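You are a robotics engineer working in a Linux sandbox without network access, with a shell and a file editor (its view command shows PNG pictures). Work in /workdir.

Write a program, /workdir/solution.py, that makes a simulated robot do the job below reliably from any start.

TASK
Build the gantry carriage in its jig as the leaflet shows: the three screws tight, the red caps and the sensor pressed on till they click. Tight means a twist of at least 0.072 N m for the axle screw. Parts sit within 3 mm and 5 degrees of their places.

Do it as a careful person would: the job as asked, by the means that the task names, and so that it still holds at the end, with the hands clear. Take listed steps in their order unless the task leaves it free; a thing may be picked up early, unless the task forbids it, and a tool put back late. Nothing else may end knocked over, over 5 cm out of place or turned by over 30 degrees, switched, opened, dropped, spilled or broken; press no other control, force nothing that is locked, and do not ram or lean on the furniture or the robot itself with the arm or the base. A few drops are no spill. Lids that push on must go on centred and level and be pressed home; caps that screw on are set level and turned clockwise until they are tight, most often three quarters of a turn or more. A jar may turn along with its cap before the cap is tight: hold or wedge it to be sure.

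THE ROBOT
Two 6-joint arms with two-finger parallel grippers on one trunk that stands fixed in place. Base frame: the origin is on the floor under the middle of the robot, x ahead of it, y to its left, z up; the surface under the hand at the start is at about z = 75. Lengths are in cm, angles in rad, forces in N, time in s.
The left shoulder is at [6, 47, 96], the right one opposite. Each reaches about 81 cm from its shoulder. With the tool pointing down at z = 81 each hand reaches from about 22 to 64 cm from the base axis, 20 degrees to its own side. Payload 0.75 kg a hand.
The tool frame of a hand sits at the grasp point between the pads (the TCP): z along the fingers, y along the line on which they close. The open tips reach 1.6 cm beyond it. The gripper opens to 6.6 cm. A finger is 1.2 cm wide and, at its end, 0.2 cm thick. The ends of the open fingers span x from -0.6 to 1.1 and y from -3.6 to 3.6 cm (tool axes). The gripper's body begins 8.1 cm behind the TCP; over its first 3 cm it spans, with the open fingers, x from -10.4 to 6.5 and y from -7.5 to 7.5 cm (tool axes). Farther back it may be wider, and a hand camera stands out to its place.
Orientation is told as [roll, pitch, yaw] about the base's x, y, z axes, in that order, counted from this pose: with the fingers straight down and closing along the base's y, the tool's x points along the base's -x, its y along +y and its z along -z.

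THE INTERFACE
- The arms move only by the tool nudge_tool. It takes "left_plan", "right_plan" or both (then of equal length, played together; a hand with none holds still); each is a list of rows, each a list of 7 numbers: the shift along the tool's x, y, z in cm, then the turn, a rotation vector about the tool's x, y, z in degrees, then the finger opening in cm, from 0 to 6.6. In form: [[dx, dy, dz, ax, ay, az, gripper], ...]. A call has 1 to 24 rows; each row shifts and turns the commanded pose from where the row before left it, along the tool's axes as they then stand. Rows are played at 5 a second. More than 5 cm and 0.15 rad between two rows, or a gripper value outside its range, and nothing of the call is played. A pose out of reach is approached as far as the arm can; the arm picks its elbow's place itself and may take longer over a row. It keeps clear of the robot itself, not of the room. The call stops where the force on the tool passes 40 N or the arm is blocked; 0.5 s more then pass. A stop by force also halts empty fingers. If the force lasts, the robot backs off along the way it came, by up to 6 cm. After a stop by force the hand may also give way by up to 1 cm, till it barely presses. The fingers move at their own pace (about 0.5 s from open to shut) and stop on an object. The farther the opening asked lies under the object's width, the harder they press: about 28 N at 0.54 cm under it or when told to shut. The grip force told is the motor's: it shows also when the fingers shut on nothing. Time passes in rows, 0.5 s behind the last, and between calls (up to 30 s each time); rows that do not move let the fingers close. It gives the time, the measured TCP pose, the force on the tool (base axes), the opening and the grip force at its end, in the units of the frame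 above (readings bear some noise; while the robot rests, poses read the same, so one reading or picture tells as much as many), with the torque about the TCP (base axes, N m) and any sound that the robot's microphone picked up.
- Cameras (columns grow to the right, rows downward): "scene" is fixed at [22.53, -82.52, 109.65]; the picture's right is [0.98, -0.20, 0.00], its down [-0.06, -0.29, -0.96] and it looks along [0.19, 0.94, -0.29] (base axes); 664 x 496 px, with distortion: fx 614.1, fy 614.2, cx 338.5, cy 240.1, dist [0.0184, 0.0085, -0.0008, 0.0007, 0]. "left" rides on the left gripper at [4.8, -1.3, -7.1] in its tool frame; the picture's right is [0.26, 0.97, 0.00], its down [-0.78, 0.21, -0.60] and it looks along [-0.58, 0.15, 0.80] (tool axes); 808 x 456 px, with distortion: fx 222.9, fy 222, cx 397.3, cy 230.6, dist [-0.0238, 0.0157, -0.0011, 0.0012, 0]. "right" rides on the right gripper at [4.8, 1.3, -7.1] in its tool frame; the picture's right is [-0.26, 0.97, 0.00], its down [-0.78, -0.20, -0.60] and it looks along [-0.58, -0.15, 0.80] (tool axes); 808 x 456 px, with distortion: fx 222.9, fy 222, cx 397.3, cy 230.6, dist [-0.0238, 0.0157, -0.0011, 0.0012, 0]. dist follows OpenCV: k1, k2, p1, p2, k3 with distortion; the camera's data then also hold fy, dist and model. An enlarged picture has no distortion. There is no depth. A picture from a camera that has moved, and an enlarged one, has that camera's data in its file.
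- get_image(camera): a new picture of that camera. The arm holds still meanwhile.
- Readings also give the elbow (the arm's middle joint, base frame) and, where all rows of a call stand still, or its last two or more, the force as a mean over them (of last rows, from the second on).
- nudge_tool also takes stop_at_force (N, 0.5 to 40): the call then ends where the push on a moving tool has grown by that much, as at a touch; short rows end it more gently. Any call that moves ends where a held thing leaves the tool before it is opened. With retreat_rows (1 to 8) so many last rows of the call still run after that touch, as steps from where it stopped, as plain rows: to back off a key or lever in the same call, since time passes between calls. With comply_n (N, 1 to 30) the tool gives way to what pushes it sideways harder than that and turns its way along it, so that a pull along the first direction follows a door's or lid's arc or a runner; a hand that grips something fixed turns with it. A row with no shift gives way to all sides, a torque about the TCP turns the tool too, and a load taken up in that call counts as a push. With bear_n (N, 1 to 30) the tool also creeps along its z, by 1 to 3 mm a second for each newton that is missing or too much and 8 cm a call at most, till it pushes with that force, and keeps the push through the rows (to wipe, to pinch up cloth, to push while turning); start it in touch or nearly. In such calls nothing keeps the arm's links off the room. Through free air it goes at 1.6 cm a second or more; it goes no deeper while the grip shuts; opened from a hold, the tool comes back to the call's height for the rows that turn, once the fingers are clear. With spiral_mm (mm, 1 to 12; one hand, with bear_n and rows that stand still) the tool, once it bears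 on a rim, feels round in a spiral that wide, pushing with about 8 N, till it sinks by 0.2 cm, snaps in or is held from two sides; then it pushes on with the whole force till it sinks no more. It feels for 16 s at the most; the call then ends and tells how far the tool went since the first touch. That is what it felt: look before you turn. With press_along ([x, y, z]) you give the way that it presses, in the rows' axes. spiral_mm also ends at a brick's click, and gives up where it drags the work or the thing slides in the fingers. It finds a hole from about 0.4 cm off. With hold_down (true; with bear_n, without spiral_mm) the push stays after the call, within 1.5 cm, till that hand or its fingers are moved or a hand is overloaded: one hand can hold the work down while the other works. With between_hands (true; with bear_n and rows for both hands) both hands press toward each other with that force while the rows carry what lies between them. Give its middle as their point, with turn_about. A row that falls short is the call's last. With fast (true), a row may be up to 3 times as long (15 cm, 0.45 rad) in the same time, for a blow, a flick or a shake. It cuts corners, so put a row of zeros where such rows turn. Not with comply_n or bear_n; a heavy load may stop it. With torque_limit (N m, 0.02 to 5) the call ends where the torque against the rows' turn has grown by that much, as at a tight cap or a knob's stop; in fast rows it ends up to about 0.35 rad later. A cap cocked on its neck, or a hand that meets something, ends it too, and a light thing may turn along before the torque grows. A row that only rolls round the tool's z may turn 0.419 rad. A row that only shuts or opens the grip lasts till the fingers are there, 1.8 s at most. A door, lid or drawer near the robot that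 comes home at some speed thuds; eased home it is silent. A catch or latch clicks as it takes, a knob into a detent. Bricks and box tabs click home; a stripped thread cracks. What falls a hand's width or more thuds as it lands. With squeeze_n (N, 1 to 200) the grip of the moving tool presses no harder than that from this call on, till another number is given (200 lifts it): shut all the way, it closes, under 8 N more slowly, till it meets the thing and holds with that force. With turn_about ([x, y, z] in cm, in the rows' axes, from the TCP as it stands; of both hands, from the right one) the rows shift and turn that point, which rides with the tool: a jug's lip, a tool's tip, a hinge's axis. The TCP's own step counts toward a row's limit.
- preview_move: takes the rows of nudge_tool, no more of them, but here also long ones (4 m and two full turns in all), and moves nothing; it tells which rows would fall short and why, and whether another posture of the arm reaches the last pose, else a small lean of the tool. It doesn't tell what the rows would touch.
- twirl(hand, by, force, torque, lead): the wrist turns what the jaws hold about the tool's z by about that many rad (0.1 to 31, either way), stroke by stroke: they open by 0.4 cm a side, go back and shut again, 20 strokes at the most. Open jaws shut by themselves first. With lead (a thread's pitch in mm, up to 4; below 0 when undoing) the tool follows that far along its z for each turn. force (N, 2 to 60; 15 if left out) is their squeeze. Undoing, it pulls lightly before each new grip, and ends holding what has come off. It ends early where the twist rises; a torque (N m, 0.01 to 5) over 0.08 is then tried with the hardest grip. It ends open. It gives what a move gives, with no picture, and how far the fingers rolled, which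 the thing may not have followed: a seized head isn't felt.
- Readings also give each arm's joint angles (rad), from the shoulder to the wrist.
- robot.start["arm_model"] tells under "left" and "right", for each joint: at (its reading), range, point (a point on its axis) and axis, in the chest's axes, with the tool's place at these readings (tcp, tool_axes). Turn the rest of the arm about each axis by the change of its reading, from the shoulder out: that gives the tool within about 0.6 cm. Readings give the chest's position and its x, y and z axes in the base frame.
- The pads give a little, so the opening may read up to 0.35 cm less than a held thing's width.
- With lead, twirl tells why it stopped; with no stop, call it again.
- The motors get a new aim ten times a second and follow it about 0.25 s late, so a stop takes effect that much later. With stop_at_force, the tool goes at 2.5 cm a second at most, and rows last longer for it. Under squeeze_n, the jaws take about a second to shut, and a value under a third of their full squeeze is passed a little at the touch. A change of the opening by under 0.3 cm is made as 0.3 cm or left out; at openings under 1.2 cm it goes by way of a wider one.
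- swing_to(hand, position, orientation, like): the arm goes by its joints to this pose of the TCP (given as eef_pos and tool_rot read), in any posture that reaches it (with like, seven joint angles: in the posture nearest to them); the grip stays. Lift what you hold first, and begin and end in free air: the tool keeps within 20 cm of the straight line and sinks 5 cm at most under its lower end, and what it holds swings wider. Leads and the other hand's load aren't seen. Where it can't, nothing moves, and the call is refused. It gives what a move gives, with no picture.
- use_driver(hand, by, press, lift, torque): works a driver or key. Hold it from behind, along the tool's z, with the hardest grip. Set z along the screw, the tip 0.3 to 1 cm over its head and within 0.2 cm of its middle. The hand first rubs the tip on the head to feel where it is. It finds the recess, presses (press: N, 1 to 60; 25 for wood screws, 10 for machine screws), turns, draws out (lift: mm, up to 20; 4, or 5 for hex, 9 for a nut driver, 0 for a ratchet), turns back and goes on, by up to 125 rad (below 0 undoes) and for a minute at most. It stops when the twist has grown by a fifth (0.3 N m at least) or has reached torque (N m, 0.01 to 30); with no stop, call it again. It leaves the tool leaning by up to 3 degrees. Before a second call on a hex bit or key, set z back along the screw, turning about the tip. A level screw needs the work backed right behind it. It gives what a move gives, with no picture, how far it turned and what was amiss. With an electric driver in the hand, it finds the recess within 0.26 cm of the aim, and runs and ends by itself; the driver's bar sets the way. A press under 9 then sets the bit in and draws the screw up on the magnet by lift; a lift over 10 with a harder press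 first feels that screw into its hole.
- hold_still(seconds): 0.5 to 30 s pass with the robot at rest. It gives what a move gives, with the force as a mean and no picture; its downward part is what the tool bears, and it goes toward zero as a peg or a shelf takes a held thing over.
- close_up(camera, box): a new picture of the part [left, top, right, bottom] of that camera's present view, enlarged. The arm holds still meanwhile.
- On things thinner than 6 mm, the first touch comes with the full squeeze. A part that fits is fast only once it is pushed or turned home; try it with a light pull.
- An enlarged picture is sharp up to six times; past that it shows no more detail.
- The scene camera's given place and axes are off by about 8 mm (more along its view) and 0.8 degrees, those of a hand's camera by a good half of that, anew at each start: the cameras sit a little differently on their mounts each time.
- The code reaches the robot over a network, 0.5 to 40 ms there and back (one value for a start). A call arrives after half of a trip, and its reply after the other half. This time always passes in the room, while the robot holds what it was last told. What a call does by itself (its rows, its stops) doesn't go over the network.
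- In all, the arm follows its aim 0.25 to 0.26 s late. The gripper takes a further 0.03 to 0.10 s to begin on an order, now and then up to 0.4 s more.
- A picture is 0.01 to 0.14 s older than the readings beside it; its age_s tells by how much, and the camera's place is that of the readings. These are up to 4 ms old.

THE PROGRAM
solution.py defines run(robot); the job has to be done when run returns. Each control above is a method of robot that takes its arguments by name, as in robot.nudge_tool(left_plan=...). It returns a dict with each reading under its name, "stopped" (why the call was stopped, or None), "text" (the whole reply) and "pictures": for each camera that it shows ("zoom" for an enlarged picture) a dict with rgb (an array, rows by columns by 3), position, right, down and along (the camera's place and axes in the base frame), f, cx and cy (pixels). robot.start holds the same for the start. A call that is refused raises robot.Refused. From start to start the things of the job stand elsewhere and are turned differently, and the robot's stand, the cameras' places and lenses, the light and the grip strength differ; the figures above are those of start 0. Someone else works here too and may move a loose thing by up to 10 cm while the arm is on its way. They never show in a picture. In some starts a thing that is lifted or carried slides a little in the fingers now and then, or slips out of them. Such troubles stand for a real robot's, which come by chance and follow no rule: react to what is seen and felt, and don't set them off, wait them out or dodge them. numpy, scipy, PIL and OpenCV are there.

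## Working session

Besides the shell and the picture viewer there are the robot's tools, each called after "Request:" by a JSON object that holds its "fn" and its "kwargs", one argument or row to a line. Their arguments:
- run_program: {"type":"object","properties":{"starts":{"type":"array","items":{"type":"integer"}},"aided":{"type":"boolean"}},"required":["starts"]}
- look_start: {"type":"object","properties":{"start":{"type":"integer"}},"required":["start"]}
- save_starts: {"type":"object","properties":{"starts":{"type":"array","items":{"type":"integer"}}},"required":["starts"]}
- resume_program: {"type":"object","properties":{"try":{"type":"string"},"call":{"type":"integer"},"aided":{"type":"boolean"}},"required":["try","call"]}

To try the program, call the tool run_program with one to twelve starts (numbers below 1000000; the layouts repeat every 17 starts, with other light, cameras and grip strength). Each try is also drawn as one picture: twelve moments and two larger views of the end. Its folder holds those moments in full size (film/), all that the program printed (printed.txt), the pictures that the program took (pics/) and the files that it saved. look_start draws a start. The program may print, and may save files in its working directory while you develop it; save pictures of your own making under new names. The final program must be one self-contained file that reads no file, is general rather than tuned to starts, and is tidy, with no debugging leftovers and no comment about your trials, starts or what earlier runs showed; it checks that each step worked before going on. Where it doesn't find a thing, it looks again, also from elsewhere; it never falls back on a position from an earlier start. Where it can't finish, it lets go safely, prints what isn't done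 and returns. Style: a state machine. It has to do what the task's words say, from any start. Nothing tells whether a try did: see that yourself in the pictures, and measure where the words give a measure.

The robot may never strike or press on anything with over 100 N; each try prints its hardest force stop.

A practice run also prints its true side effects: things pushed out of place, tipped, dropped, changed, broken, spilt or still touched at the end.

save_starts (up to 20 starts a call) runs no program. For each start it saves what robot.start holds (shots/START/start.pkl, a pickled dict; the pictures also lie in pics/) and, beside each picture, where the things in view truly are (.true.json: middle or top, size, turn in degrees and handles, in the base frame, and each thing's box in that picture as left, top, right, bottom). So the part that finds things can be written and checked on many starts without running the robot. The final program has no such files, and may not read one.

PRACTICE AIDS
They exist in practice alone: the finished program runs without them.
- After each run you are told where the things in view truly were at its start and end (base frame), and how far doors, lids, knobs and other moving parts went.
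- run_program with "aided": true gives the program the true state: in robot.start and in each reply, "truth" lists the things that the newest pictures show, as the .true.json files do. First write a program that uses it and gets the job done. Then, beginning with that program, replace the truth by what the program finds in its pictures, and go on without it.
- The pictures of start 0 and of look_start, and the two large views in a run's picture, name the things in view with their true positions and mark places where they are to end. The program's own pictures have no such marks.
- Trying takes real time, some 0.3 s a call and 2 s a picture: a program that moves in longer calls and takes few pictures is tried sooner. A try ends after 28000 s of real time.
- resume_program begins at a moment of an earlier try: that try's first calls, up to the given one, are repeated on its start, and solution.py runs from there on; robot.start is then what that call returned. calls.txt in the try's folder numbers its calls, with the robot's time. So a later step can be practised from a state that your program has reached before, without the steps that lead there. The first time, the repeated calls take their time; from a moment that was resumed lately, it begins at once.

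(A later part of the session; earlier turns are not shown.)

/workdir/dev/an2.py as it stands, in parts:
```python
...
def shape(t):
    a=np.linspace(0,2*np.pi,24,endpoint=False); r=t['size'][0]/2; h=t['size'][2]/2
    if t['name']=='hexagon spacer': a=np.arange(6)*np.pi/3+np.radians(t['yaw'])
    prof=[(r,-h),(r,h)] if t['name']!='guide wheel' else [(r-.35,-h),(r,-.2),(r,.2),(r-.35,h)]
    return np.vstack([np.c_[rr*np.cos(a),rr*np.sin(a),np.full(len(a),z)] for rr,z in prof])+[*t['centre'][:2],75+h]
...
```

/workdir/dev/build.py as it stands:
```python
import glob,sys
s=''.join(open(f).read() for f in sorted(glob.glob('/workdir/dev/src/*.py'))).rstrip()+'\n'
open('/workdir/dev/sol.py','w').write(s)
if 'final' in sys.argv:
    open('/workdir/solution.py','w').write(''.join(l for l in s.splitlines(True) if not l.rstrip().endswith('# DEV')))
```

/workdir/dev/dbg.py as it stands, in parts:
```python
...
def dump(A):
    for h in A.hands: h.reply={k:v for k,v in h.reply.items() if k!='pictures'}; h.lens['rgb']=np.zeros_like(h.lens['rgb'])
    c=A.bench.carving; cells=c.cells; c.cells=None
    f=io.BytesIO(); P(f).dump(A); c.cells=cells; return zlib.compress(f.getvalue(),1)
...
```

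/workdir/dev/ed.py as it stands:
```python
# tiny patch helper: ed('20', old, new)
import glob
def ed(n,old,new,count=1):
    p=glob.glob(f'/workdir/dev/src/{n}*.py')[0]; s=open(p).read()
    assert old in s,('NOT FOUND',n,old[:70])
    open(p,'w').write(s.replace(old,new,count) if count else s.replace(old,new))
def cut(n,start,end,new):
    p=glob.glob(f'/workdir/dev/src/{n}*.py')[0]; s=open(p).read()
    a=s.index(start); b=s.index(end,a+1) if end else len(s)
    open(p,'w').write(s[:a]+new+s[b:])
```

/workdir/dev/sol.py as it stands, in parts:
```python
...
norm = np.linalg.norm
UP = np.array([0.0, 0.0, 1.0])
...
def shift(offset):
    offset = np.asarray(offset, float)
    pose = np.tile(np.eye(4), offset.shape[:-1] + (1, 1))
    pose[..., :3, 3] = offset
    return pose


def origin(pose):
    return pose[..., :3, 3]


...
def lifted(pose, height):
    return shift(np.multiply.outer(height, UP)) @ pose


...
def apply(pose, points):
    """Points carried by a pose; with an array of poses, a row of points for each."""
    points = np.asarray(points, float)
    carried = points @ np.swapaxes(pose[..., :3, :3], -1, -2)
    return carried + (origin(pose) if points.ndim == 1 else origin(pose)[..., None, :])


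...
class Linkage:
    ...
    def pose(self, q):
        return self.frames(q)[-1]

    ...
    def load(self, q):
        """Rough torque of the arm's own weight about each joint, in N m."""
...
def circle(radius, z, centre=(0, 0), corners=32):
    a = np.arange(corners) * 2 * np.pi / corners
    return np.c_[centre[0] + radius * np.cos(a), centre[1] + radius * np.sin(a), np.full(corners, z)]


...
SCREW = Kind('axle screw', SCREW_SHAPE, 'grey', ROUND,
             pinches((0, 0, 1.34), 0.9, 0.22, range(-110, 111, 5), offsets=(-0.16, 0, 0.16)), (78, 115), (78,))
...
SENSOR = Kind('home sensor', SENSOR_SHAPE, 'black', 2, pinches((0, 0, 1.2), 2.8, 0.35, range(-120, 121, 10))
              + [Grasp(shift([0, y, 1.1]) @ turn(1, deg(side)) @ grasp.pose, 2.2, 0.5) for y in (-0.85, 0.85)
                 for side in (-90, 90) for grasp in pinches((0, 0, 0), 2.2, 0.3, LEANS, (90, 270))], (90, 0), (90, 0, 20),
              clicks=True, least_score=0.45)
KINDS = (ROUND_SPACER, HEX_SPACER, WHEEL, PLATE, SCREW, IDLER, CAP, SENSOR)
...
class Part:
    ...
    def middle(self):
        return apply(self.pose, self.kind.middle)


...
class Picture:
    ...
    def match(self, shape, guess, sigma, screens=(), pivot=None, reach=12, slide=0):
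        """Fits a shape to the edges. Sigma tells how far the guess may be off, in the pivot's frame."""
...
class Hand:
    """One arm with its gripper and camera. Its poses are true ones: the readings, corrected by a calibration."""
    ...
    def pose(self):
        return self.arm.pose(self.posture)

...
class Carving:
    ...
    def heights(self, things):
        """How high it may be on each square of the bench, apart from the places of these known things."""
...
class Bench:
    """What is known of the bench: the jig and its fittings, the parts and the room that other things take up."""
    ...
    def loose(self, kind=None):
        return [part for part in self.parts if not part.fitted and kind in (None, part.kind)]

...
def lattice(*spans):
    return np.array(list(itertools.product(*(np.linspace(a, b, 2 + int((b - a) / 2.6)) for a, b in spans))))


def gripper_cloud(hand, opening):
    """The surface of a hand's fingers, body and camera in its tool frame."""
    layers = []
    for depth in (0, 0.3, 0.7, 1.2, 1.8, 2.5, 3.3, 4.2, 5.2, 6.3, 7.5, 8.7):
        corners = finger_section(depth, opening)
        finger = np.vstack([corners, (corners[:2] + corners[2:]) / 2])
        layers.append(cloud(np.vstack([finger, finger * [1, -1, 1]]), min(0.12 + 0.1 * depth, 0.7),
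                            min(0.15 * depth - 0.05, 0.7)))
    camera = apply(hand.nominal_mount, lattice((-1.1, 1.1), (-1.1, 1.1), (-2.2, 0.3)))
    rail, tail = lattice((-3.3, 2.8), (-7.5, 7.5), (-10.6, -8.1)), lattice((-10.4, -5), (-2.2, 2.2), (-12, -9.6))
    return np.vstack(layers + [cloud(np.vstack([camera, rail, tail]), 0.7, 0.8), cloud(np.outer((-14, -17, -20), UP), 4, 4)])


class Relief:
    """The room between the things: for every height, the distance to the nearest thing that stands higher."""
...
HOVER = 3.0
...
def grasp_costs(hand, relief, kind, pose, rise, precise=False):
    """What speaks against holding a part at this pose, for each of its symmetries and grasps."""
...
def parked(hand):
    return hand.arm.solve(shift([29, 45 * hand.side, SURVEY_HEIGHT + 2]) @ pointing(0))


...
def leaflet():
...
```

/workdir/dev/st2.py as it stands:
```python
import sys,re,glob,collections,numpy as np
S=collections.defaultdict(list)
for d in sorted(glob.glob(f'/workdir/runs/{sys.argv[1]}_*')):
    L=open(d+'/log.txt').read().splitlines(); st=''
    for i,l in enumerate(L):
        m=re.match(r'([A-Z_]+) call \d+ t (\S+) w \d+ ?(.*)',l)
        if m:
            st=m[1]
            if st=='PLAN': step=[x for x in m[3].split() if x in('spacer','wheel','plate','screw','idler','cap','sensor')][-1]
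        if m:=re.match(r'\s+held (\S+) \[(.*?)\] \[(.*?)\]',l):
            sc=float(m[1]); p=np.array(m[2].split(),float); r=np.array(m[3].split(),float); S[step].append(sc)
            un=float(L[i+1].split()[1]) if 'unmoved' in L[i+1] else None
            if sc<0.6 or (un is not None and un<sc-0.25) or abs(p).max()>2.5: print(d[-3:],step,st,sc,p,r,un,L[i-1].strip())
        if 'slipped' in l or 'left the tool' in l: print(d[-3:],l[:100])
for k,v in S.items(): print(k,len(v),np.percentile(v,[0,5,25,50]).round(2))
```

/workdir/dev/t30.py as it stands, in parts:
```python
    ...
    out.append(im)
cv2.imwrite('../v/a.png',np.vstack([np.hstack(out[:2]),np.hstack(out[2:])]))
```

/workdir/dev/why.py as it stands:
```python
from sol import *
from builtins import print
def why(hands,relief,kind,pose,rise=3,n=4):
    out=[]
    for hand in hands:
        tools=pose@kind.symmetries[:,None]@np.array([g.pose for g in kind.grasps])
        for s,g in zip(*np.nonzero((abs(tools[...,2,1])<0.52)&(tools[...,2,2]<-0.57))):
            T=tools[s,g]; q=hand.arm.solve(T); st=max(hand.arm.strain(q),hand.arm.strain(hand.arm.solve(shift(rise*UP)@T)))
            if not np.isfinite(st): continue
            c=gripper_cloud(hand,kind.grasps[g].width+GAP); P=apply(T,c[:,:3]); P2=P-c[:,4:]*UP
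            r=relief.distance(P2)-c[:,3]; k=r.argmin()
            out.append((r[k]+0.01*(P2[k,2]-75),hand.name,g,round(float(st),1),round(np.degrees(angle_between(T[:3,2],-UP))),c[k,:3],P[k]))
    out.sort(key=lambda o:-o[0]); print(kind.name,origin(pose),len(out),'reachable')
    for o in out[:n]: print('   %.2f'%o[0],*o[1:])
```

View /workdir/v/a.png

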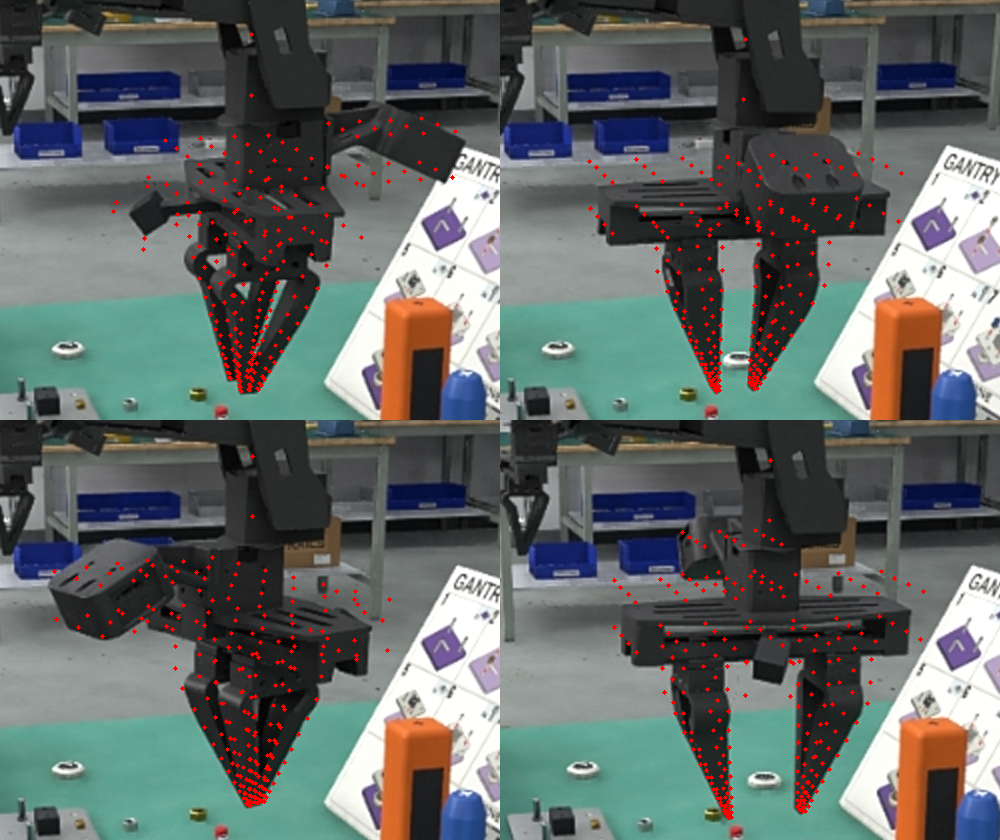

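```bash
cd /workdir/dev; python3 - <<'E'
from ed import *
ed('65',"lattice((-3.3, 2.8), (-7.5, 7.5), (-10.6, -8.1)), lattice((-10.4, -5), (-2.2, 2.2), (-12, -9.6))","lattice((-2.6, 2.5), (-7.5, 7.5), (-10, -8.1)), lattice((-10.4, -5), (-2.2, 2.2), (-13, -9.6))")
E
python3 build.py
cat > t31.py <<'E'
from dbg import *
out={}
for run in '050_start119 050_start120 050_start121 050_start122 050_start123 050_start124 050_start125 050_start126 049_start110 049_start111 049_start112 049_start11 050_start131 049_start115 049_start116 050_start134 050_start135'.split():
    M=pickle.load(open(f'/workdir/runs/{run}/marks.pkl','rb')); D=pickle.load(open(f'/workdir/runs/{run}/data.pkl','rb'))
    if M: B=load(run,min(M)).bench
    else:
        from t23 import bench
        B=bench(run)[1]
    out[int(run.split('start')[1])%17]=dict(jig=B.jig,parts=[(p.kind.name,p.pose) for p in B.parts],shown=B.carving.shown,views=B.carving.views)
    print(run,len(B.parts),Counter(p.kind.name for p in B.parts if p.fitted))
pickle.dump(out,open('benches.pkl','wb'))
E
python3 t31.py
cat > bn.py <<'E'
from dbg import *
import sol
sol.print=lambda *a:None
KN={k.name:k for k in KINDS}; BN=pickle.load(open('/workdir/dev/benches.pkl','rb'))
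class R0: start=pickle.load(open('/workdir/shots/0/start.pkl','rb'))
def bench(L):
    d=BN[L]; B=Bench(d['jig']); B.parts=[Part(KN[n],p) for n,p in d['parts']]; B.carving.shown=d['shown']; B.carving.views=d['views']
    for p in B.parts: p.pose=lifted(p.pose,B.level-apply(p.pose,p.kind.shape.points)[:,2].min())
    hands=[Hand(R0,'left'),Hand(R0,'right')]
    for h in hands: h.joints=parked(h)
    return hands,B
def built(B):
    return [Part(s.kind,(B.jig@shift(4.5*UP) if s.on_plate else B.jig)@s.place,True) for s in leaflet() if s.gap is None]
E
cat > t32.py <<'E'
from bn import *
for L in sorted(BN):
    hands,B=bench(L); out=''; loose=list(B.parts); full=built(B)
    for p in loose:
        c=[]
        for parts in (loose,[p],full+[p]):
            B.parts=parts; r=Relief(B,p); c.append(min(grasp_costs(h,r,p.kind,p.pose,HOVER).min() for h in hands))
        if max(c)>7: out+=' | %s %s %.0f/%.0f/%.0f'%(p.kind.name,p.middle[:2].round(),*c)
    print('L%d'%L,origin(B.jig)[:2].round(),out,flush=True)
E
time python3 t32.py
```

```text
050_start119 19 Counter()
050_start120 19 Counter()
050_start121 19 Counter()
050_start122 19 Counter()
050_start123 18 Counter()
050_start124 20 Counter()
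050_start125 18 Counter()
050_start126 19 Counter()
049_start110 18 Counter()
049_start111 19 Counter()
049_start112 20 Counter()
049_start11 18 Counter()
050_start131 19 Counter()
049_start115 18 Counter()
049_start116 17 Counter()
050_start134 18 Counter()
050_start135 18 Counter()
L0 [39.  1.]  | axle screw [ 41. -15.] inf/inf/inf
L1 [39. -4.]  | axle screw [ 41. -31.] inf/inf/inf
L2 [39.  1.]  | home sensor [58.  3.] inf/inf/inf | axle screw [ 41. -14.] inf/inf/inf
L3 [44.  6.]  | round spacer [56. -5.] inf/inf/inf | idler cap [ 51. -10.] inf/inf/inf | guide wheel [61. -7.] inf/inf/inf | axle screw [ 61. -10.] inf/inf/inf
L4 [44.  6.]  | idler cap [58.  1.] 4/4/inf | axle screw [54. -6.] 7/7/inf | round spacer [57. -3.] 4/4/8 | axle screw [45. -5.] inf/1/1
L5 [44. 11.]  | home sensor [ 51. -17.] inf/inf/inf | home sensor [ 48. -18.] inf/inf/inf
L6 [45. -4.]  | axle screw [62. -0.] inf/inf/inf
L7 [39.  1.]  | axle screw [ 60. -26.] inf/inf/inf
L8 [45. -5.]  | round spacer [ 65. -16.] inf/inf/inf
L9 [39. -9.]  | axle screw [48. -3.] inf/inf/inf | axle screw [ 40. -25.] inf/inf/inf | axle screw [ 48. -25.] inf/inf/inf
L10 [39. -9.]  | axle screw [ 32. -10.] inf/inf/inf | axle screw [ 52. -18.] inf/0/0 | axle screw [ 53. -18.] inf/0/0 | belt idler [ 58. -33.] inf/inf/inf
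L11 [44.  6.]  | hexagon spacer [60.  3.] 6/4/inf
L12 [40. -4.]  | axle screw [ 41. -31.] inf/inf/inf
L13 [45. -5.] 
L14 [39.  1.]  | round spacer [49. -1.] 2/2/inf
L15 [39. -4.] 
L16 [45.  6.]  | axle screw [63. -4.] inf/inf/inf
real	1m1.488s
user	0m59.093s
sys	0m2.220s
```

```bash
cd /workdir/dev; cat > t33.py <<'E'
from bn import *
from why import why
for a in sys.argv[1:]:
    L,*xy=a.split(':'); hands,B=bench(int(L)); print('L',L,origin(B.jig))
    for c in xy:
        x,y=map(float,c.split(',')); s=min(B.loose(),key=lambda p:norm(p.middle[:2]-[x,y]))
        if s.kind in(SCREW,SENSOR): print('axis',s.pose[:3,2])
        for h in hands: why([h],Relief(B,s),s.kind,s.pose,n=1)
E
python3 t33.py 2:58,3 3:56,-5:51,-10:61,-7:61,-10 5:51,-17:48,-18 6:62,0 8:65,-16 10:58,-33 16:63,-4
python3 - <<'E'
import json,glob
for L in (2,3,5,6,7,8,9,10,14,16):
    T={}
    for f in glob.glob(f'/workdir/shots/{L}/**/*.true.json',recursive=True):
        d=json.load(open(f)); d=d['things'] if isinstance(d,dict) else d
        for t in d: T[(t['name'],tuple(round(v) for v in t['centre'][:2]))]=1
    print(L,[k for k in T if k[0] in('axle screw','home sensor')])
E
```

```text
L 2 [39.34  0.98 75.01]
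axis [ 0.99 -0.17  0.  ]
home sensor [56.78  2.7  75.79] 0 reachable
home sensor [56.78  2.7  75.79] 0 reachable
L 3 [44.41  5.78 75.  ]
round spacer [56.07 -5.45 75.  ] 2 reachable
   -0.69 left 0 2.8 45 [-10.4  -2.2 -11.3] [44.25  6.4  76.96]
round spacer [56.07 -5.45 75.  ] 64 reachable
   -0.29 right 1 0.6 40 [ 2.13  4.23 -4.65] [53.   -9.3  81.37]
idler cap [ 51.16 -10.07  75.  ] 0 reachable
idler cap [ 51.16 -10.07  75.  ] 219 reachable
   -0.03 right 14 0.1 25 [-10.4  -2.2 -13. ] [ 54.77 -12.42  93.26]
guide wheel [61.22 -7.27 75.  ] 0 reachable
guide wheel [61.22 -7.27 75.  ] 30 reachable
   -0.64 right 17 1.0 40 [-2.38 -3.01 -4.65] [ 59.68 -10.38  81.96]
axis [-0.9  -0.09 -0.42]
axle screw [62.15 -9.57 76.04] 0 reachable
axle screw [62.15 -9.57 76.04] 89 reachable
   -0.64 right 21 0.1 40 [-2.38 -1.51 -4.65] [ 59.42 -11.35  82.01]
L 5 [43.69 11.13 74.97]
axis [-0.  0.  1.]
home sensor [ 51.26 -17.29  74.97] 0 reachable
home sensor [ 51.26 -17.29  74.97] 15 reachable
   -0.35 right 9 0.1 30 [-1.01  2.09 -0.85] [ 48.51 -18.71  77.33]
axis [-0. -0.  1.]
home sensor [ 48.26 -18.12  74.97] 0 reachable
home sensor [ 48.26 -18.12  74.97] 16 reachable
   -0.39 right 17 1.2 50 [-2.38 -4.83 -4.65] [ 52.11 -22.14  82.1 ]
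L 6 [44.66 -4.27 75.03]
axis [-0.95 -0.24  0.21]
axle screw [62.65 -0.17 75.25] 0 reachable
axle screw [62.65 -0.17 75.25] 17 reachable
   -0.19 right 49 2.4 49 [ 1.01 -1.37  0.95] [60.86 -1.92 75.04]
L 8 [44.96 -5.15 75.03]
round spacer [ 64.86 -16.03  75.03] 0 reachable
round spacer [ 64.86 -16.03  75.03] 46 reachable
   0.12 right 14 1.3 25 [ 2.37 -4.25 -7.05] [ 60.88 -21.6   82.45]
L 10 [39.25 -9.29 75.06]
belt idler [ 57.89 -32.79  75.06] 0 reachable
belt idler [ 57.89 -32.79  75.06] 309 reachable
   0.11 right 5 2.7 20 [ 2.13 -4.63 -4.65] [ 55.49 -36.76  82.11]
L 16 [44.74  5.87 75.  ]
axis [0.98 0.01 0.21]
axle screw [62.42 -3.54 75.22] 0 reachable
axle screw [62.42 -3.54 75.22] 3 reachable
   -3.00 right 0 2.5 44 [ -0.  -0. -17.] [ 54.12 -12.24  88.6 ]
2 [('axle screw', (52, -1)), ('axle screw', (32, -14)), ('axle screw', (26, -4))]
3 [('axle screw', (31, 8)), ('axle screw', (37, -13)), ('axle screw', (42, -17))]
5 [('axle screw', (39, -24)), ('axle screw', (34, -17)), ('axle screw', (32, 14))]
6 [('axle screw', (55, -12)), ('axle screw', (59, -13)), ('axle screw', (62, 0))]
7 [('axle screw', (57, 8)), ('axle screw', (29, -11)), ('axle screw', (41, -32))]
8 [('axle screw', (30, 8)), ('axle screw', (30, 3)), ('axle screw', (37, -17))]
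9 [('axle screw', (50, -10)), ('axle screw', (40, -26)), ('axle screw', (48, -3))]
10 [('axle screw', (32, -10)), ('axle screw', (56, -11)), ('axle screw', (41, -41))]
14 [('axle screw', (57, -2)), ('axle screw', (49, -9)), ('axle screw', (31, -26))]
16 [('axle screw', (30, -10)), ('axle screw', (32, -18)), ('axle screw', (63, -4))]
```

```bash
cd /workdir/dev; python3 t33.py 9:48,-3:40,-25:50,-10 10:32,-10:56,-11:41,-41 7:41,-32 1:41,-31 0:41,-15 2>&1 | grep -v " 0 reach"
cat > t34.py <<'E'
from bn import *
import json,glob
ims=[]
for L in map(int,sys.argv[1:]):
    hands,B=bench(L); r=Relief(B); K=3
    H=sum((d==0).astype(np.float32) for d in r.distances[1:]).astype(int); H=r.heights[np.clip(H,0,len(r.heights)-1)]
    im=cv2.cvtColor((255-np.clip(np.sqrt(H)*50,0,255)).astype(np.uint8),cv2.COLOR_GRAY2BGR); im=cv2.resize(im,None,fx=K,fy=K,interpolation=0)
    px=lambda p:(int((p[1]-r.CORNER[1])*4*K),int((p[0]-r.CORNER[0])*4*K))
    for f in glob.glob(f'/workdir/shots/{L}/**/*.true.json',recursive=True):
        d=json.load(open(f)); d=d['things'] if isinstance(d,dict) else d
        for t in d: cv2.circle(im,px(t['centre']),4,(0,0,255) if 'screw' in t['name'] else (255,0,0),-1)
    for p in B.loose(SCREW): cv2.circle(im,px(p.middle),12,(0,160,0),2)
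    im=np.ascontiguousarray(im[px((22,0))[1]:px((72,0))[1],px((0,-46))[0]:px((0,22))[0]][::-1,::-1]); cv2.putText(im,'L%d'%L,(5,25),0,1,(0,0,0),2); ims.append(im)
cv2.imwrite('../v/a.png',cv2.resize(np.vstack([np.hstack(ims[i:i+2]) for i in range(0,len(ims),2)]),None,fx=.8,fy=.8,interpolation=cv2.INTER_AREA))
E
python3 t34.py 3 6 9 10 16 7
```

```text
L 9 [39.39 -8.85 75.03]
axis [ 0.52  0.74 -0.42]
axle screw [47.28 -3.11 76.07] 100 reachable
   -0.11 left 21 1.4 43 [-0.11 -1.06  1.65] [46.71 -2.15 75.51]
axis [-0.38  0.9   0.21]
axle screw [ 40.08 -25.84  75.26] 453 reachable
   -0.12 right 42 0.5 40 [ 0.87 -0.9   1.65] [ 38.79 -24.78  74.94]
axis [-0.55  0.81  0.21]
axle screw [ 50.85 -10.13  75.26] 27 reachable
   0.09 left 45 1.6 43 [ 2.37 -3.9  -5.85] [43.36 -6.   79.61]
axle screw [ 50.85 -10.13  75.26] 232 reachable
   2.38 right 132 1.6 32 [0.38 0.9  1.65] [49.23 -9.34 75.43]
L 10 [39.25 -9.29 75.06]
axis [ 0.79  0.44 -0.42]
axle screw [ 30.99 -10.41  76.1 ] 99 reachable
   -0.11 left 0 0.8 15 [-0.11  0.9   1.65] [ 32.04 -10.95  75.6 ]
axle screw [ 30.99 -10.41  76.1 ] 163 reachable
   -0.11 right 0 0.3 15 [-0.11  0.9   1.65] [ 32.04 -10.95  75.6 ]
axis [ 0.04 -0.91 -0.42]
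axle screw [55.84 -9.86 76.1 ] 135 reachable
   3.41 right 0 0.5 15 [ 1.37 -2.18 -0.85] [ 57.42 -12.24  78.17]
axis [-0.95 -0.24  0.21]
axle screw [ 41.7  -41.09  75.29] 301 reachable
   3.82 right 107 0.7 19 [ 1.01 -1.37  0.95] [ 40.86 -40.15  76.53]
L 7 [39.2   0.86 75.04]
axis [-0.72 -0.66  0.21]
axle screw [ 40.97 -31.84  75.26] 326 reachable
   4.46 right 106 1.2 13 [ 2.13  3.88 -4.65] [ 42.89 -35.35  81.86]
L 1 [39.01 -4.14 75.06]
axis [ 0.9  -0.09 -0.42]
axle screw [ 40.13 -30.79  76.1 ] 235 reachable
   -0.22 right 134 0.0 28 [-0.54  1.02  0.45] [ 42.36 -30.72  76.76]
L 0 [39.46  0.85 75.08]
axis [ 0.04 -0.98  0.21]
axle screw [ 40.78 -13.97  75.3 ] 3 reachable
   -0.28 left 132 2.2 44 [ 1.23  1.07 -0.15] [ 41.07 -13.77  76.92]
axle screw [ 40.78 -13.97  75.3 ] 408 reachable
   -0.18 right 21 0.7 29 [-0.36 -0.97  0.95] [ 41.28 -14.31  76.49]
```

View /workdir/v/a.png

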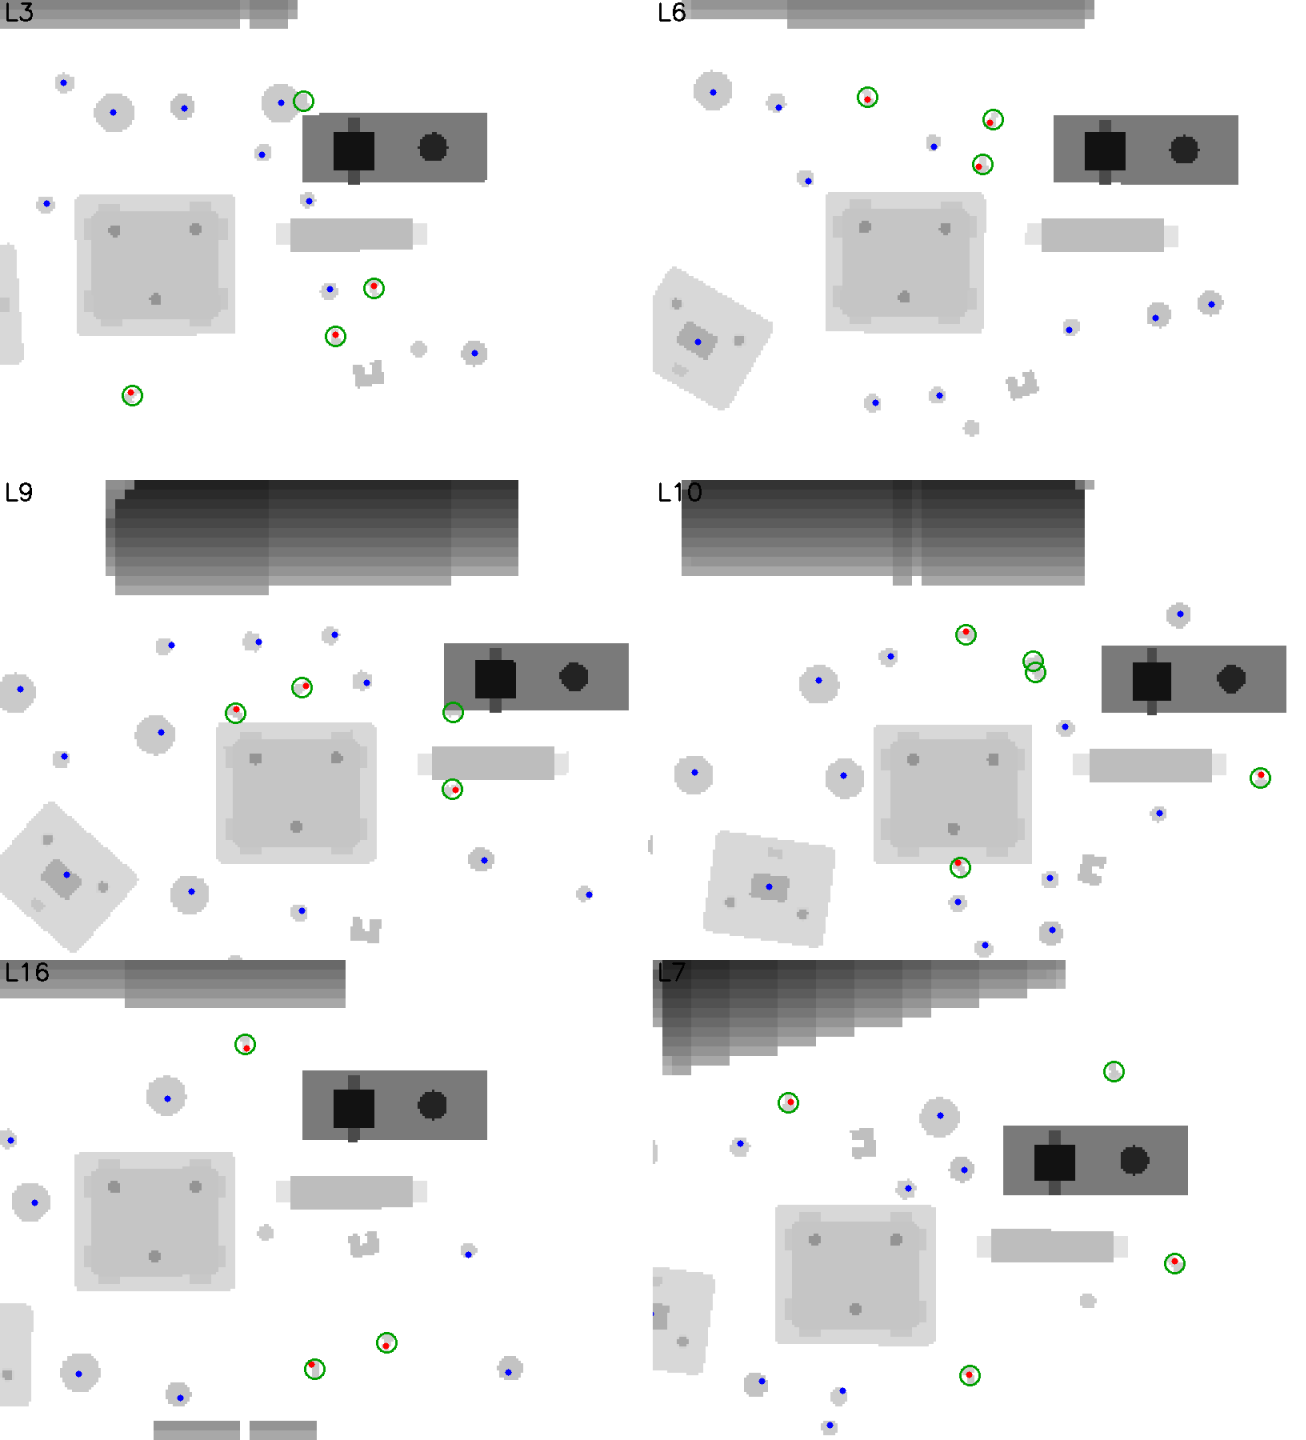

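```bash
cd /workdir/dev; cat > t35.py <<'E'
import json,glob,re,numpy as np
rows=[]
for d in sorted(glob.glob('/workdir/runs/049_*')+glob.glob('/workdir/runs/050_*')+glob.glob('/workdir/runs/051_*')):
    L=int(d.split('start')[1])%17; T=[]
    for f in glob.glob(f'/workdir/shots/{L}/**/*.true.json',recursive=True):
        j=json.load(open(f)); j=j['things'] if isinstance(j,dict) else j
        T+=[(t['name'],np.array(t['centre'][:2])) for t in j]
    pic=''
    for l in open(d+'/log.txt'):
        if l.startswith('parts'): break
        if 'pic #' in l: pic=l.split('#')[1].strip()
        if m:=re.match(r'\s+identify (axle screw|home sensor) (\S+) (\S+) \[(.*)\]',l):
            p=np.array(m[4].split(),float)[:2]; s,a=float(m[2]),float(m[3])
            if s>(0.62 if 'screw' in m[1] else .45) and a>0.35:
                ok=any(n==m[1] and np.linalg.norm(c-p)<1.5 for n,c in T); rows.append((m[1],ok,s,a,d.split('/')[-1].replace('start',''),L,pic,p.round().tolist()))
print('true screws',sorted((r[3],r[2]) for r in rows if r[1] and 'screw' in r[0])[:25], np.percentile([r[2] for r in rows if r[1] and 'screw' in r[0]],[0,10,50]))
for r in rows:
    if not r[1]: print(r[0][5:],*r[2:])
E
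python3 t35.py; cat m.py
```

```text
true screws [(0.57, 0.79), (0.72, 0.76), (0.72, 0.94), (0.82, 0.88), (0.9, 0.71), (0.95, 0.8), (0.96, 0.75), (0.96, 0.76), (0.96, 0.77), (0.96, 0.77), (0.96, 0.91), (0.97, 0.94), (0.97, 0.94), (0.97, 0.94), (0.98, 0.77), (0.98, 0.91), (0.98, 0.91), (0.98, 0.93), (0.98, 0.95), (0.98, 0.95), (0.98, 0.96), (0.99, 0.73), (0.99, 0.77), (0.99, 0.86), (0.99, 0.86)] [0.71 0.77 0.93]
sensor 0.51 0.99 049_105 3 36 [33.0, -16.0]
sensor 0.57 0.99 049_105 3 41 [33.0, -16.0]
sensor 0.71 0.97 049_105 3 46 [33.0, -16.0]
screw 0.7 0.44 049_105 3 48 [50.0, -10.0]
sensor 0.63 1.0 049_11 11 17 [55.0, 9.0]
screw 0.64 0.43 049_11 11 48 [56.0, -30.0]
sensor 0.62 0.99 049_110 8 33 [35.0, -26.0]
sensor 0.59 0.96 049_110 8 42 [35.0, -26.0]
sensor 0.58 0.99 049_110 8 45 [35.0, -26.0]
screw 0.69 0.43 049_110 8 55 [50.0, -19.0]
sensor 0.69 0.94 049_110 8 58 [35.0, -26.0]
sensor 0.58 0.99 049_111 9 41 [25.0, -16.0]
sensor 0.47 0.87 049_111 9 44 [25.0, -16.0]
screw 0.93 0.56 049_111 9 46 [48.0, -25.0]
sensor 0.65 0.97 049_111 9 52 [25.0, -16.0]
sensor 0.61 0.92 049_112 10 31 [31.0, -23.0]
sensor 0.57 0.96 049_112 10 41 [31.0, -24.0]
screw 0.78 0.67 049_112 10 43 [52.0, -18.0]
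screw 0.68 0.71 049_112 10 50 [53.0, -17.0]
sensor 0.63 0.97 049_112 10 57 [31.0, -24.0]
sensor 0.65 0.93 049_115 13 36 [42.0, -19.0]
screw 0.64 0.44 049_115 13 48 [63.0, -21.0]
screw 0.74 0.54 049_115 13 54 [50.0, -18.0]
sensor 0.53 0.7 049_116 14 55 [46.0, -19.0]
sensor 0.64 0.8 049_117 15 37 [46.0, -18.0]
screw 0.67 0.36 049_117 15 44 [60.0, -36.0]
screw 0.64 0.7 049_117 15 47 [54.0, -14.0]
sensor 0.87 0.99 050_119 0 21 [27.0, 7.0]
screw 0.64 0.37 050_119 0 48 [41.0, -15.0]
sensor 0.86 0.99 050_120 1 38 [37.0, -16.0]
screw 0.74 0.4 050_120 1 53 [41.0, -31.0]
sensor 0.85 0.97 050_121 2 28 [58.0, 2.0]
screw 0.84 0.36 050_121 2 49 [41.0, -14.0]
sensor 0.92 0.99 050_122 3 39 [33.0, -16.0]
screw 0.94 0.39 050_122 3 54 [61.0, -10.0]
sensor 0.88 0.99 050_123 4 24 [30.0, -11.0]
sensor 0.99 0.99 050_124 5 32 [58.0, 2.0]
sensor 0.64 0.4 050_124 5 51 [48.0, -18.0]
sensor 0.89 0.99 050_125 6 38 [32.0, -16.0]
sensor 0.96 0.97 050_126 7 27 [53.0, -0.0]
screw 0.83 0.47 050_126 7 57 [60.0, -26.0]
sensor 0.97 0.94 050_131 12 36 [33.0, -42.0]
screw 0.75 0.37 050_131 12 57 [42.0, -31.0]
sensor 0.91 0.8 050_134 15 38 [46.0, -18.0]
sensor 0.97 0.97 050_135 16 40 [42.0, -16.0]
sensor 0.8 0.96 051_17 0 21 [27.0, 7.0]
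sensor 0.89 0.95 051_29 12 36 [33.0, -42.0]
sensor 1.0 0.8 051_32 15 39 [47.0, -18.0]
# m.py "run:idx,idx run:idx" cols width gamma
from off import *
ims=[]
for spec in sys.argv[1].split():
    run,idx=spec.split(':'); R=Run(run if 'start' in run else run.replace('_','_start'))
    ims+=[R.show(i%len(R.L),float(sys.argv[4]) if len(sys.argv)>4 else 1) for i in eval('np.r_[%s]'%idx.replace('-',':'))]
mont(ims,cols=int(sys.argv[2]),w=int(sys.argv[3]))
```

```bash
cd /workdir/dev; python3 m.py "049_112:43,50 049_111:46 049_117:47 049_115:54 050_126:57" 3 500 0.8
```

```text
(no output)
```

View /workdir/v/a.png

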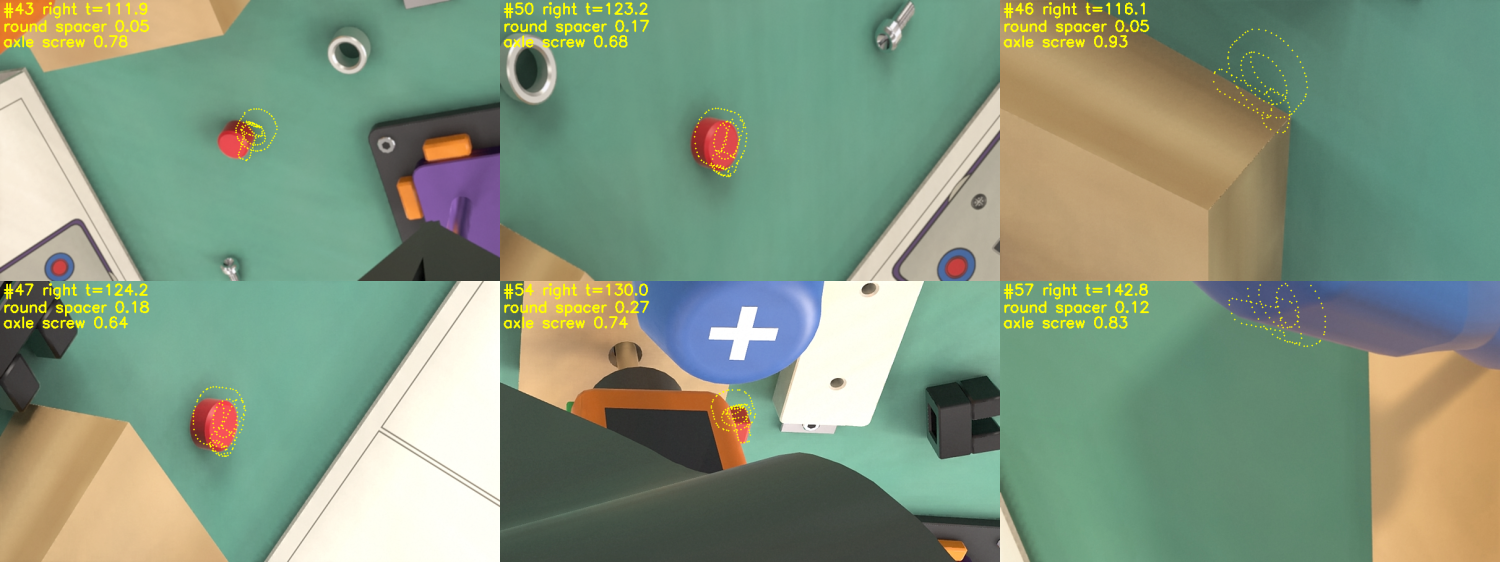

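```bash
cd /workdir/dev; cat > t36.py <<'E'
import glob,re,numpy as np
np.set_printoptions(precision=1,suppress=True,linewidth=200)
Z=[];F=[]
for d in sorted(glob.glob('/workdir/runs/050_*')):
    st='';kind='';prev=None;seq=[]
    for l in open(d+'/log.txt'):
        if m:=re.match(r'([A-Z_]+) call \d+ t (\S+) w \d+ ?(.*)',l):
            st=m[1]; prev=None; seq=[]
            if st=='PLAN': kind=m[3]
        if m:=re.match(r'\s+step \[(.*?)\] \[(.*?)\] (\S+) \[(.*?)\]',l):
            z=float(m[1].split()[2]); f=float(m[4].split()[2])
            if st=='PICK' and 'screw' not in kind and prev=='None' and m[3]=='0': Z.append(z); F.append(f)
            prev=m[3]; seq.append((z,f))
        if 'gripped' in l and 'screw' in kind and d[-1] in '0359': print(d[-3:],' '.join('%.1f/%.0f'%s for s in seq[-6:]),l.split()[1])
print(len(Z),np.percentile(Z,[0,2,10,50,90,98,100]),np.percentile(F,[0,2,10,50,90,98,100]))
E
python3 t36.py; python3 st2.py 050 | cut -c1-190 | grep -v "left the tool" | tail -32
```

```text
119 0.6/2 1.8/2 1.3/2 -1.2/7 0.78
119 -1.1/2 2.5/3 -1.9/6 0.78
119 -0.6/2 0.6/2 0.1/3 -1.0/8 0.78
119 -1.0/3 0.0/2 -1.8/8 -0.4/-1 0.78
119 -0.3/-1 -1.9/2 2.2/3 -2.8/0 2.6/1 -1.9/3 0.78
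119 0.4/3 0.4/-2 -1.1/3 -0.5/3 -1.8/6 0.78
120 1.8/3 1.2/-4 0.0/2 0.1/2 -1.8/4 0.78
120 2.7/3 1.4/1 -1.8/0 -1.1/0 0.6/-0 -2.4/8 0.78
120 6.7/-4 -0.9/-0 0.1/3 -1.9/10 0.78
123 0.0/3 -1.4/3 -1.4/4 1.1/-2 -0.4/-1 -1.7/8 0.78
123 -0.2/2 -1.0/2 -0.2/2 -2.1/8 0.78
123 -2.1/-5 -1.8/-1 0.5/4 -1.4/-2 -0.8/-0 -2.0/4 0.78
123 1.1/2 0.4/3 0.2/-1 -1.7/4 0.79
123 0.6/3 0.5/2 -1.9/8 0.78
135 1.3/2 0.4/3 0.7/2 -0.8/7 0.8
135 0.1/-2 -0.5/-1 1.3/3 2.2/-1 0.8/-0 -2.2/7 0.8
135 0.0/2 0.5/-2 -0.3/3 -0.7/2 -1.8/8 0.8
135 -1.1/-0 -2.8/4 -5.9/3 -5.1/3 -4.8/2 -1.6/4 1.03
133 [-6.4 -2.5 -1.7 -0.1  1.1  1.4  2.3] [-2.7 -1.2 -0.5  2.5  4.5  7.1 12.4]
123 screw PICK 0.8 [-1.95 -0.73  4.45] [ -3.42 -11.7   -2.53] None pic #166
123 screw SET_DOWN 0.81 [-2.3  -0.35  2.57] [-1.84 -7.86 -0.99] 0.79 pic #167
124 screw PICK 0.81 [ 1.09  0.59 -2.85] [-0.08  0.55 -2.6 ] None pic #149
124 idler FIT 0.98 [ 0.35 -0.16 -1.01] [-0.17 -1.89 -0.13] 0.68 pic #212
125 spacer FIT 0.91 [-1.22  0.02  1.58] [-0.03 -0.49 -0.03] 0.51 pic #109
125 spacer FIT 0.92 [-0.8  -0.13 -1.28] [ 0.71 -9.99  0.75] 0.56 pic #120
125 spacer FIT 0.9 [-0.13 -0.02 -0.57] [-0.33 -2.26  0.23] 0.64 pic #122
125 plate LAY_PLATE 0.51 [0.89 0.69 3.09] [-0.73  1.79 -0.64] 0.13 pic #169
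126 spacer FIT 0.91 [ 2.53  0.4  -1.28] [-1.16 10.69 -0.35] 0.65 pic #85
126 spacer FIT 0.93 [-0.44 -0.02  1.48] [ 0.09 -0.56 -0.05] 0.46 pic #128
126 spacer FIT 0.94 [0.13 0.02 1.13] [-0.11  0.12 -0.05] 0.19 pic #142
126 plate SET_DOWN 0.87 [-0.39  0.04 -4.54] [ 0.03 -1.37 -0.27] 0.26 pic #151
131 spacer PICK 0.85 [ 1.99  0.1  -3.36] [ 0.33 -0.08  0.25] None pic #111
131 plate LAY_PLATE 0.86 [-0.67 -0.08  2.22] [ 0.17  0.17 -0.13] 0.34 pic #134
131 screw PICK 0.76 [-2.48 -1.02  5.14] [ -1.97 -15.65  -3.89] None pic #178
131 sensor SET_DOWN 0.78 [ 1.59 -0.09  2.08] [0.58 1.38 0.53] 0.25 pic #236
134 spacer PICK 0.52 [-1.55 -0.46 -0.43] [ 0.34 -7.46  0.18] None pic #71
134 spacer PICK 0.97 [ 2.24 -0.12 -4.06] [-0.19 -0.28 -0.01] None pic #78
134 spacer PICK 0.52 [ 1.59  0.68 -0.7 ] [-0.12  1.15 -0.07] None pic #117
134 spacer PICK 0.99 [ 1.57  0.03 -3.02] [ 0.17 -0.45  0.02] None pic #124
134 tool plate: the tool plate has slipped out of the fingers
134 screw PICK 0.72 [0.4  0.1  2.55] [-6.2  -5.69 -0.16] None pic #188
135 spacer PICK 0.85 [ 2.19  0.15 -4.08] [-0.03  0.01 -0.12] None pic #64
135 spacer PICK 0.53 [ 0.42  1.18 -1.75] [-0.83 -0.26 -0.55] None pic #107
135 screw PICK 0.42 [ 3.49  1.23 -1.14] [ 7.14 -8.21  3.81] None pic #189
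135 screw SET_DOWN 0.42 [ 3.49  1.24 -1.15] [ 7.18 -8.22  3.9 ] 0.02 pic #190
spacer 136 [0.52 0.68 0.81 0.91]
wheel 75 [0.68 0.72 0.78 0.84]
plate 29 [0.32 0.46 0.87 0.88]
screw 78 [0.42 0.66 0.81 0.9 ]
idler 21 [0.73 0.81 0.85 0.9 ]
sensor 26 [0.67 0.7  0.73 0.75]
```

```bash
cd /workdir/dev; for s in 134 125; do echo == $s; ./lg 050_start$s "PLAN.*tool plate" | head -42; done; python3 st2.py 050 | grep -E "plate|slipped" | cut -c1-130; python3 - <<'E'
import json,glob
d=json.load(open(glob.glob('/workdir/shots/3/**/*scene*.true.json',recursive=True)[0])); d=d['things'] if isinstance(d,dict) else d
print([ (t['name'],t.get('size')) for t in d if not any(k in t['name'] for k in('spacer','wheel','screw','idler'))])
E
```

```text
== 134
PLAN call 399 t 445.9 w 694 tool plate
 move left True 2.4 [27.47 18.07 75.15] [39.01 -3.93 79.65] tilts [15, 15]
 located 0.94 [-0.04 -0.79 0.78] #130
 gripped 2.39 [0.33 0.55 0.42]
 held 0.86 [ 0.21 -0.12 0.22] [0.02 0.18 0.13] #131
LAY_PLATE call 410 t 455.4 w 708 
 !! 411 stopped in row 7 (left hand): the held thing left the tool; the commanded pose is now the measured one []
 support 0.90 [ 0.62 -0.78 1.11] [ 0.02 0.81 -0.17] #132
tool plate: the tool plate has slipped out of the fingers
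RECOVER call 417 t 464.1 w 717 
PLAN call 422 t 467.9 w 721 tool plate #133
 no move for []
SEARCH call 422 t 467.9 w 721 
 identify tool plate 0.90 0.97 [27.97 10.98 76.74] #138
 identify idler cap 0.96 0.96 [ 36.98 -28.93 75.63] #148
 identify idler cap 1.00 0.96 [ 53.49 -14.69 75.67] #156
 identify idler cap 0.00 0.47 [ 45.76 -21.65 75.7 ] #158
 identify hexagon spacer 0.00 0.58 [ 53.48 -11.51 75.65] #159
 identify idler cap 0.53 0.25 [ 41.52 -14.39 75.71] #160
 identify hexagon spacer 0.14 0.23 [ 44.66 -27.27 75.68] #163
PLAN call 511 t 557.6 w 819 tool plate #166
 move right True 1.9 [27.97 11.15 75.19] [39.01 -3.93 79.65] tilts [25, 25]
 located 0.95 [ 1.51 -2.29 1.59] #168
 gripped 2.39 [-0.56 0.76 1.4 ]
 held 0.88 [-0.16 -0.11 -0.04] [-0.37 0.39 -0.06] #169
LAY_PLATE call 523 t 570.1 w 834 
 support 0.96 [ 1.02 -0.37 2.03] [-0.05 0.36 -0.11] #170
 support 0.85 [0.37 2.22 0.62] [-0.15 0.01 0. ] #171
 held 0.86 [-0.03 0.03 -0.07] [-0.07 -0.02 0.05] #172
 unmoved 0.86
 laid [-0.36 -0.22 -2.38] [0. 0.6 0.23]
 support 0.98 [0.42 0.39 0.61] [ 0.13 -0.49 -0.15] #173
 plate 0.75 [ 1.1 -0.17 0.81] [0.01 0.04 0.04]
 support 0.83 [0.53 2.17 1.92] [-0.19 0.6 -0.19] #174
 plate 0.91 [-0.06 -0.35 -0.28] [-0.01 -0.19 0.01]
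 worst hole 0.06
STEP_DONE call 551 t 595.8 w 895 
PLAN call 551 t 595.8 w 895 axle screw in the rear left post
 move right True 5.2 [ 39.58 -39.92 75.37] [42.61 0.29 79.65] tilts [28, 50]
 edges 0.54 [-0.07 -0.42 0.49] #176
 located 0.95 [-0.11 -0.28 0. ]
 edges 0.52 [-0.39 -1.02 0.83] #177
== 125
PLAN call 420 t 490.3 w 791 tool plate
 move left True 2.3 [36.71 17.28 75.26] [44.66 -4.27 79.53] tilts [30, 30]
 located 0.96 [-3.58 0.06 -5.77] #134
 gripped 2.38 [ 0.56 -0.4 -0.36]
 !! 429 stopped in row 4 (left hand): the held thing left the tool; the commanded pose is now the measured one []
tool plate: the left arm was stopped: stopped in row 4 (left hand): the held thing left the tool; the commanded pose is now the measured one
RECOVER call 430 t 501.4 w 803 
PLAN call 435 t 505.1 w 806 tool plate #135
 no move for []
SEARCH call 435 t 505.1 w 806 
 identify tool plate 0.86 1.00 [36.01 18. 76.88] #137
 identify idler cap 1.00 0.95 [56.84 -7.04 75.33] #147
 identify round spacer 0.13 0.34 [ 47.06 -31.73 75.59] #152
 identify axle screw 0.65 0.37 [ 46.72 -31.7 75.42]
 identify idler cap 0.30 0.75 [56.54 -7.62 75.35] #156
 identify hexagon spacer 0.48 0.45 [ 54.16 -17.53 75.54] #160
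PLAN call 520 t 592.7 w 898 tool plate #164
 move left True 2.3 [36. 17.47 75.33] [44.66 -4.27 79.53] tilts [30, 30]
 located 0.95 [ 0.75 -0.3 -6.1 ] #166
 gripped 2.38 [-0.52 0.77 -0.24]
 held 0.92 [-0.59 -0.22 0.56] [ 0.34 -0.58 0.34] #167
LAY_PLATE call 531 t 603.4 w 912 
 support 0.96 [ 0.28 -2.35 -0.83] [-0.21 0.36 -0.36] #168
 held 0.51 [0.89 0.69 3.09] [-0.73 1.79 -0.64] #169
 unmoved 0.13
 laid [-0.61 1.79 -5.24] [ 0.54 0.37 -0. ]
 support 0.77 [-0.22 -2.44 -0.82] [-0.13 -0.47 -0.22] #170
 plate 0.36 [ 3.78 -6.44 -0.12] [0.01 0.01 0.54]
tool plate: the plate cannot be seen on the posts
RECOVER call 554 t 629.2 w 983 
 support 0.92 [ 0.18 -2.52 -1.39] [-0.13 -0.29 -0.11] #172
 plate 0.34 [ 3.59 -6.4 0.01] [0. 0. 0.64]
tool plate: the plate cannot be seen on the posts
RECOVER call 562 t 636.0 w 990 
 identify round spacer 0.07 0.39 [ 54.24 -13.79 75.54] #174
 identify axle screw 0.70 0.37 [ 54.22 -13.02 75.42]
 identify axle screw 0.66 0.65 [61.27 -1.37 75.73] #175
 support 0.97 [ 0.32 -2.08 -0.51] [ 0.04 -0.36 -0.29] #176
 plate 0.33 [ 3.43 -6.36 0.1 ] [-0.01 0. 0.56]
tool plate: the plate cannot be seen on the posts
RECOVER call 572 t 642.5 w 997 
 identify round spacer 0.04 0.51 [54.81 -6.21 75.53] #179
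120 plate LAY_PLATE 0.43 [-2.06 -0.56  2.38] [ 1.61  0.66 -0.16] 0.17 pic #144
120 plate SET_DOWN 0.32 [ 1.85  0.58 -0.45] [ -0.44 -10.45   0.19] 0.12 pic #145
125 tool plate: the left arm was stopped: stopped in row 4 (left hand): the held thing left the tool; th
125 plate LAY_PLATE 0.51 [0.89 0.69 3.09] [-0.73  1.79 -0.64] 0.13 pic #169
126 plate SET_DOWN 0.87 [-0.39  0.04 -4.54] [ 0.03 -1.37 -0.27] 0.26 pic #151
131 plate LAY_PLATE 0.86 [-0.67 -0.08  2.22] [ 0.17  0.17 -0.13] 0.34 pic #134
134 tool plate: the tool plate has slipped out of the fingers
plate 29 [0.32 0.46 0.87 0.88]
[('tool plate', [12.4, 10.4, 3.1])]
```

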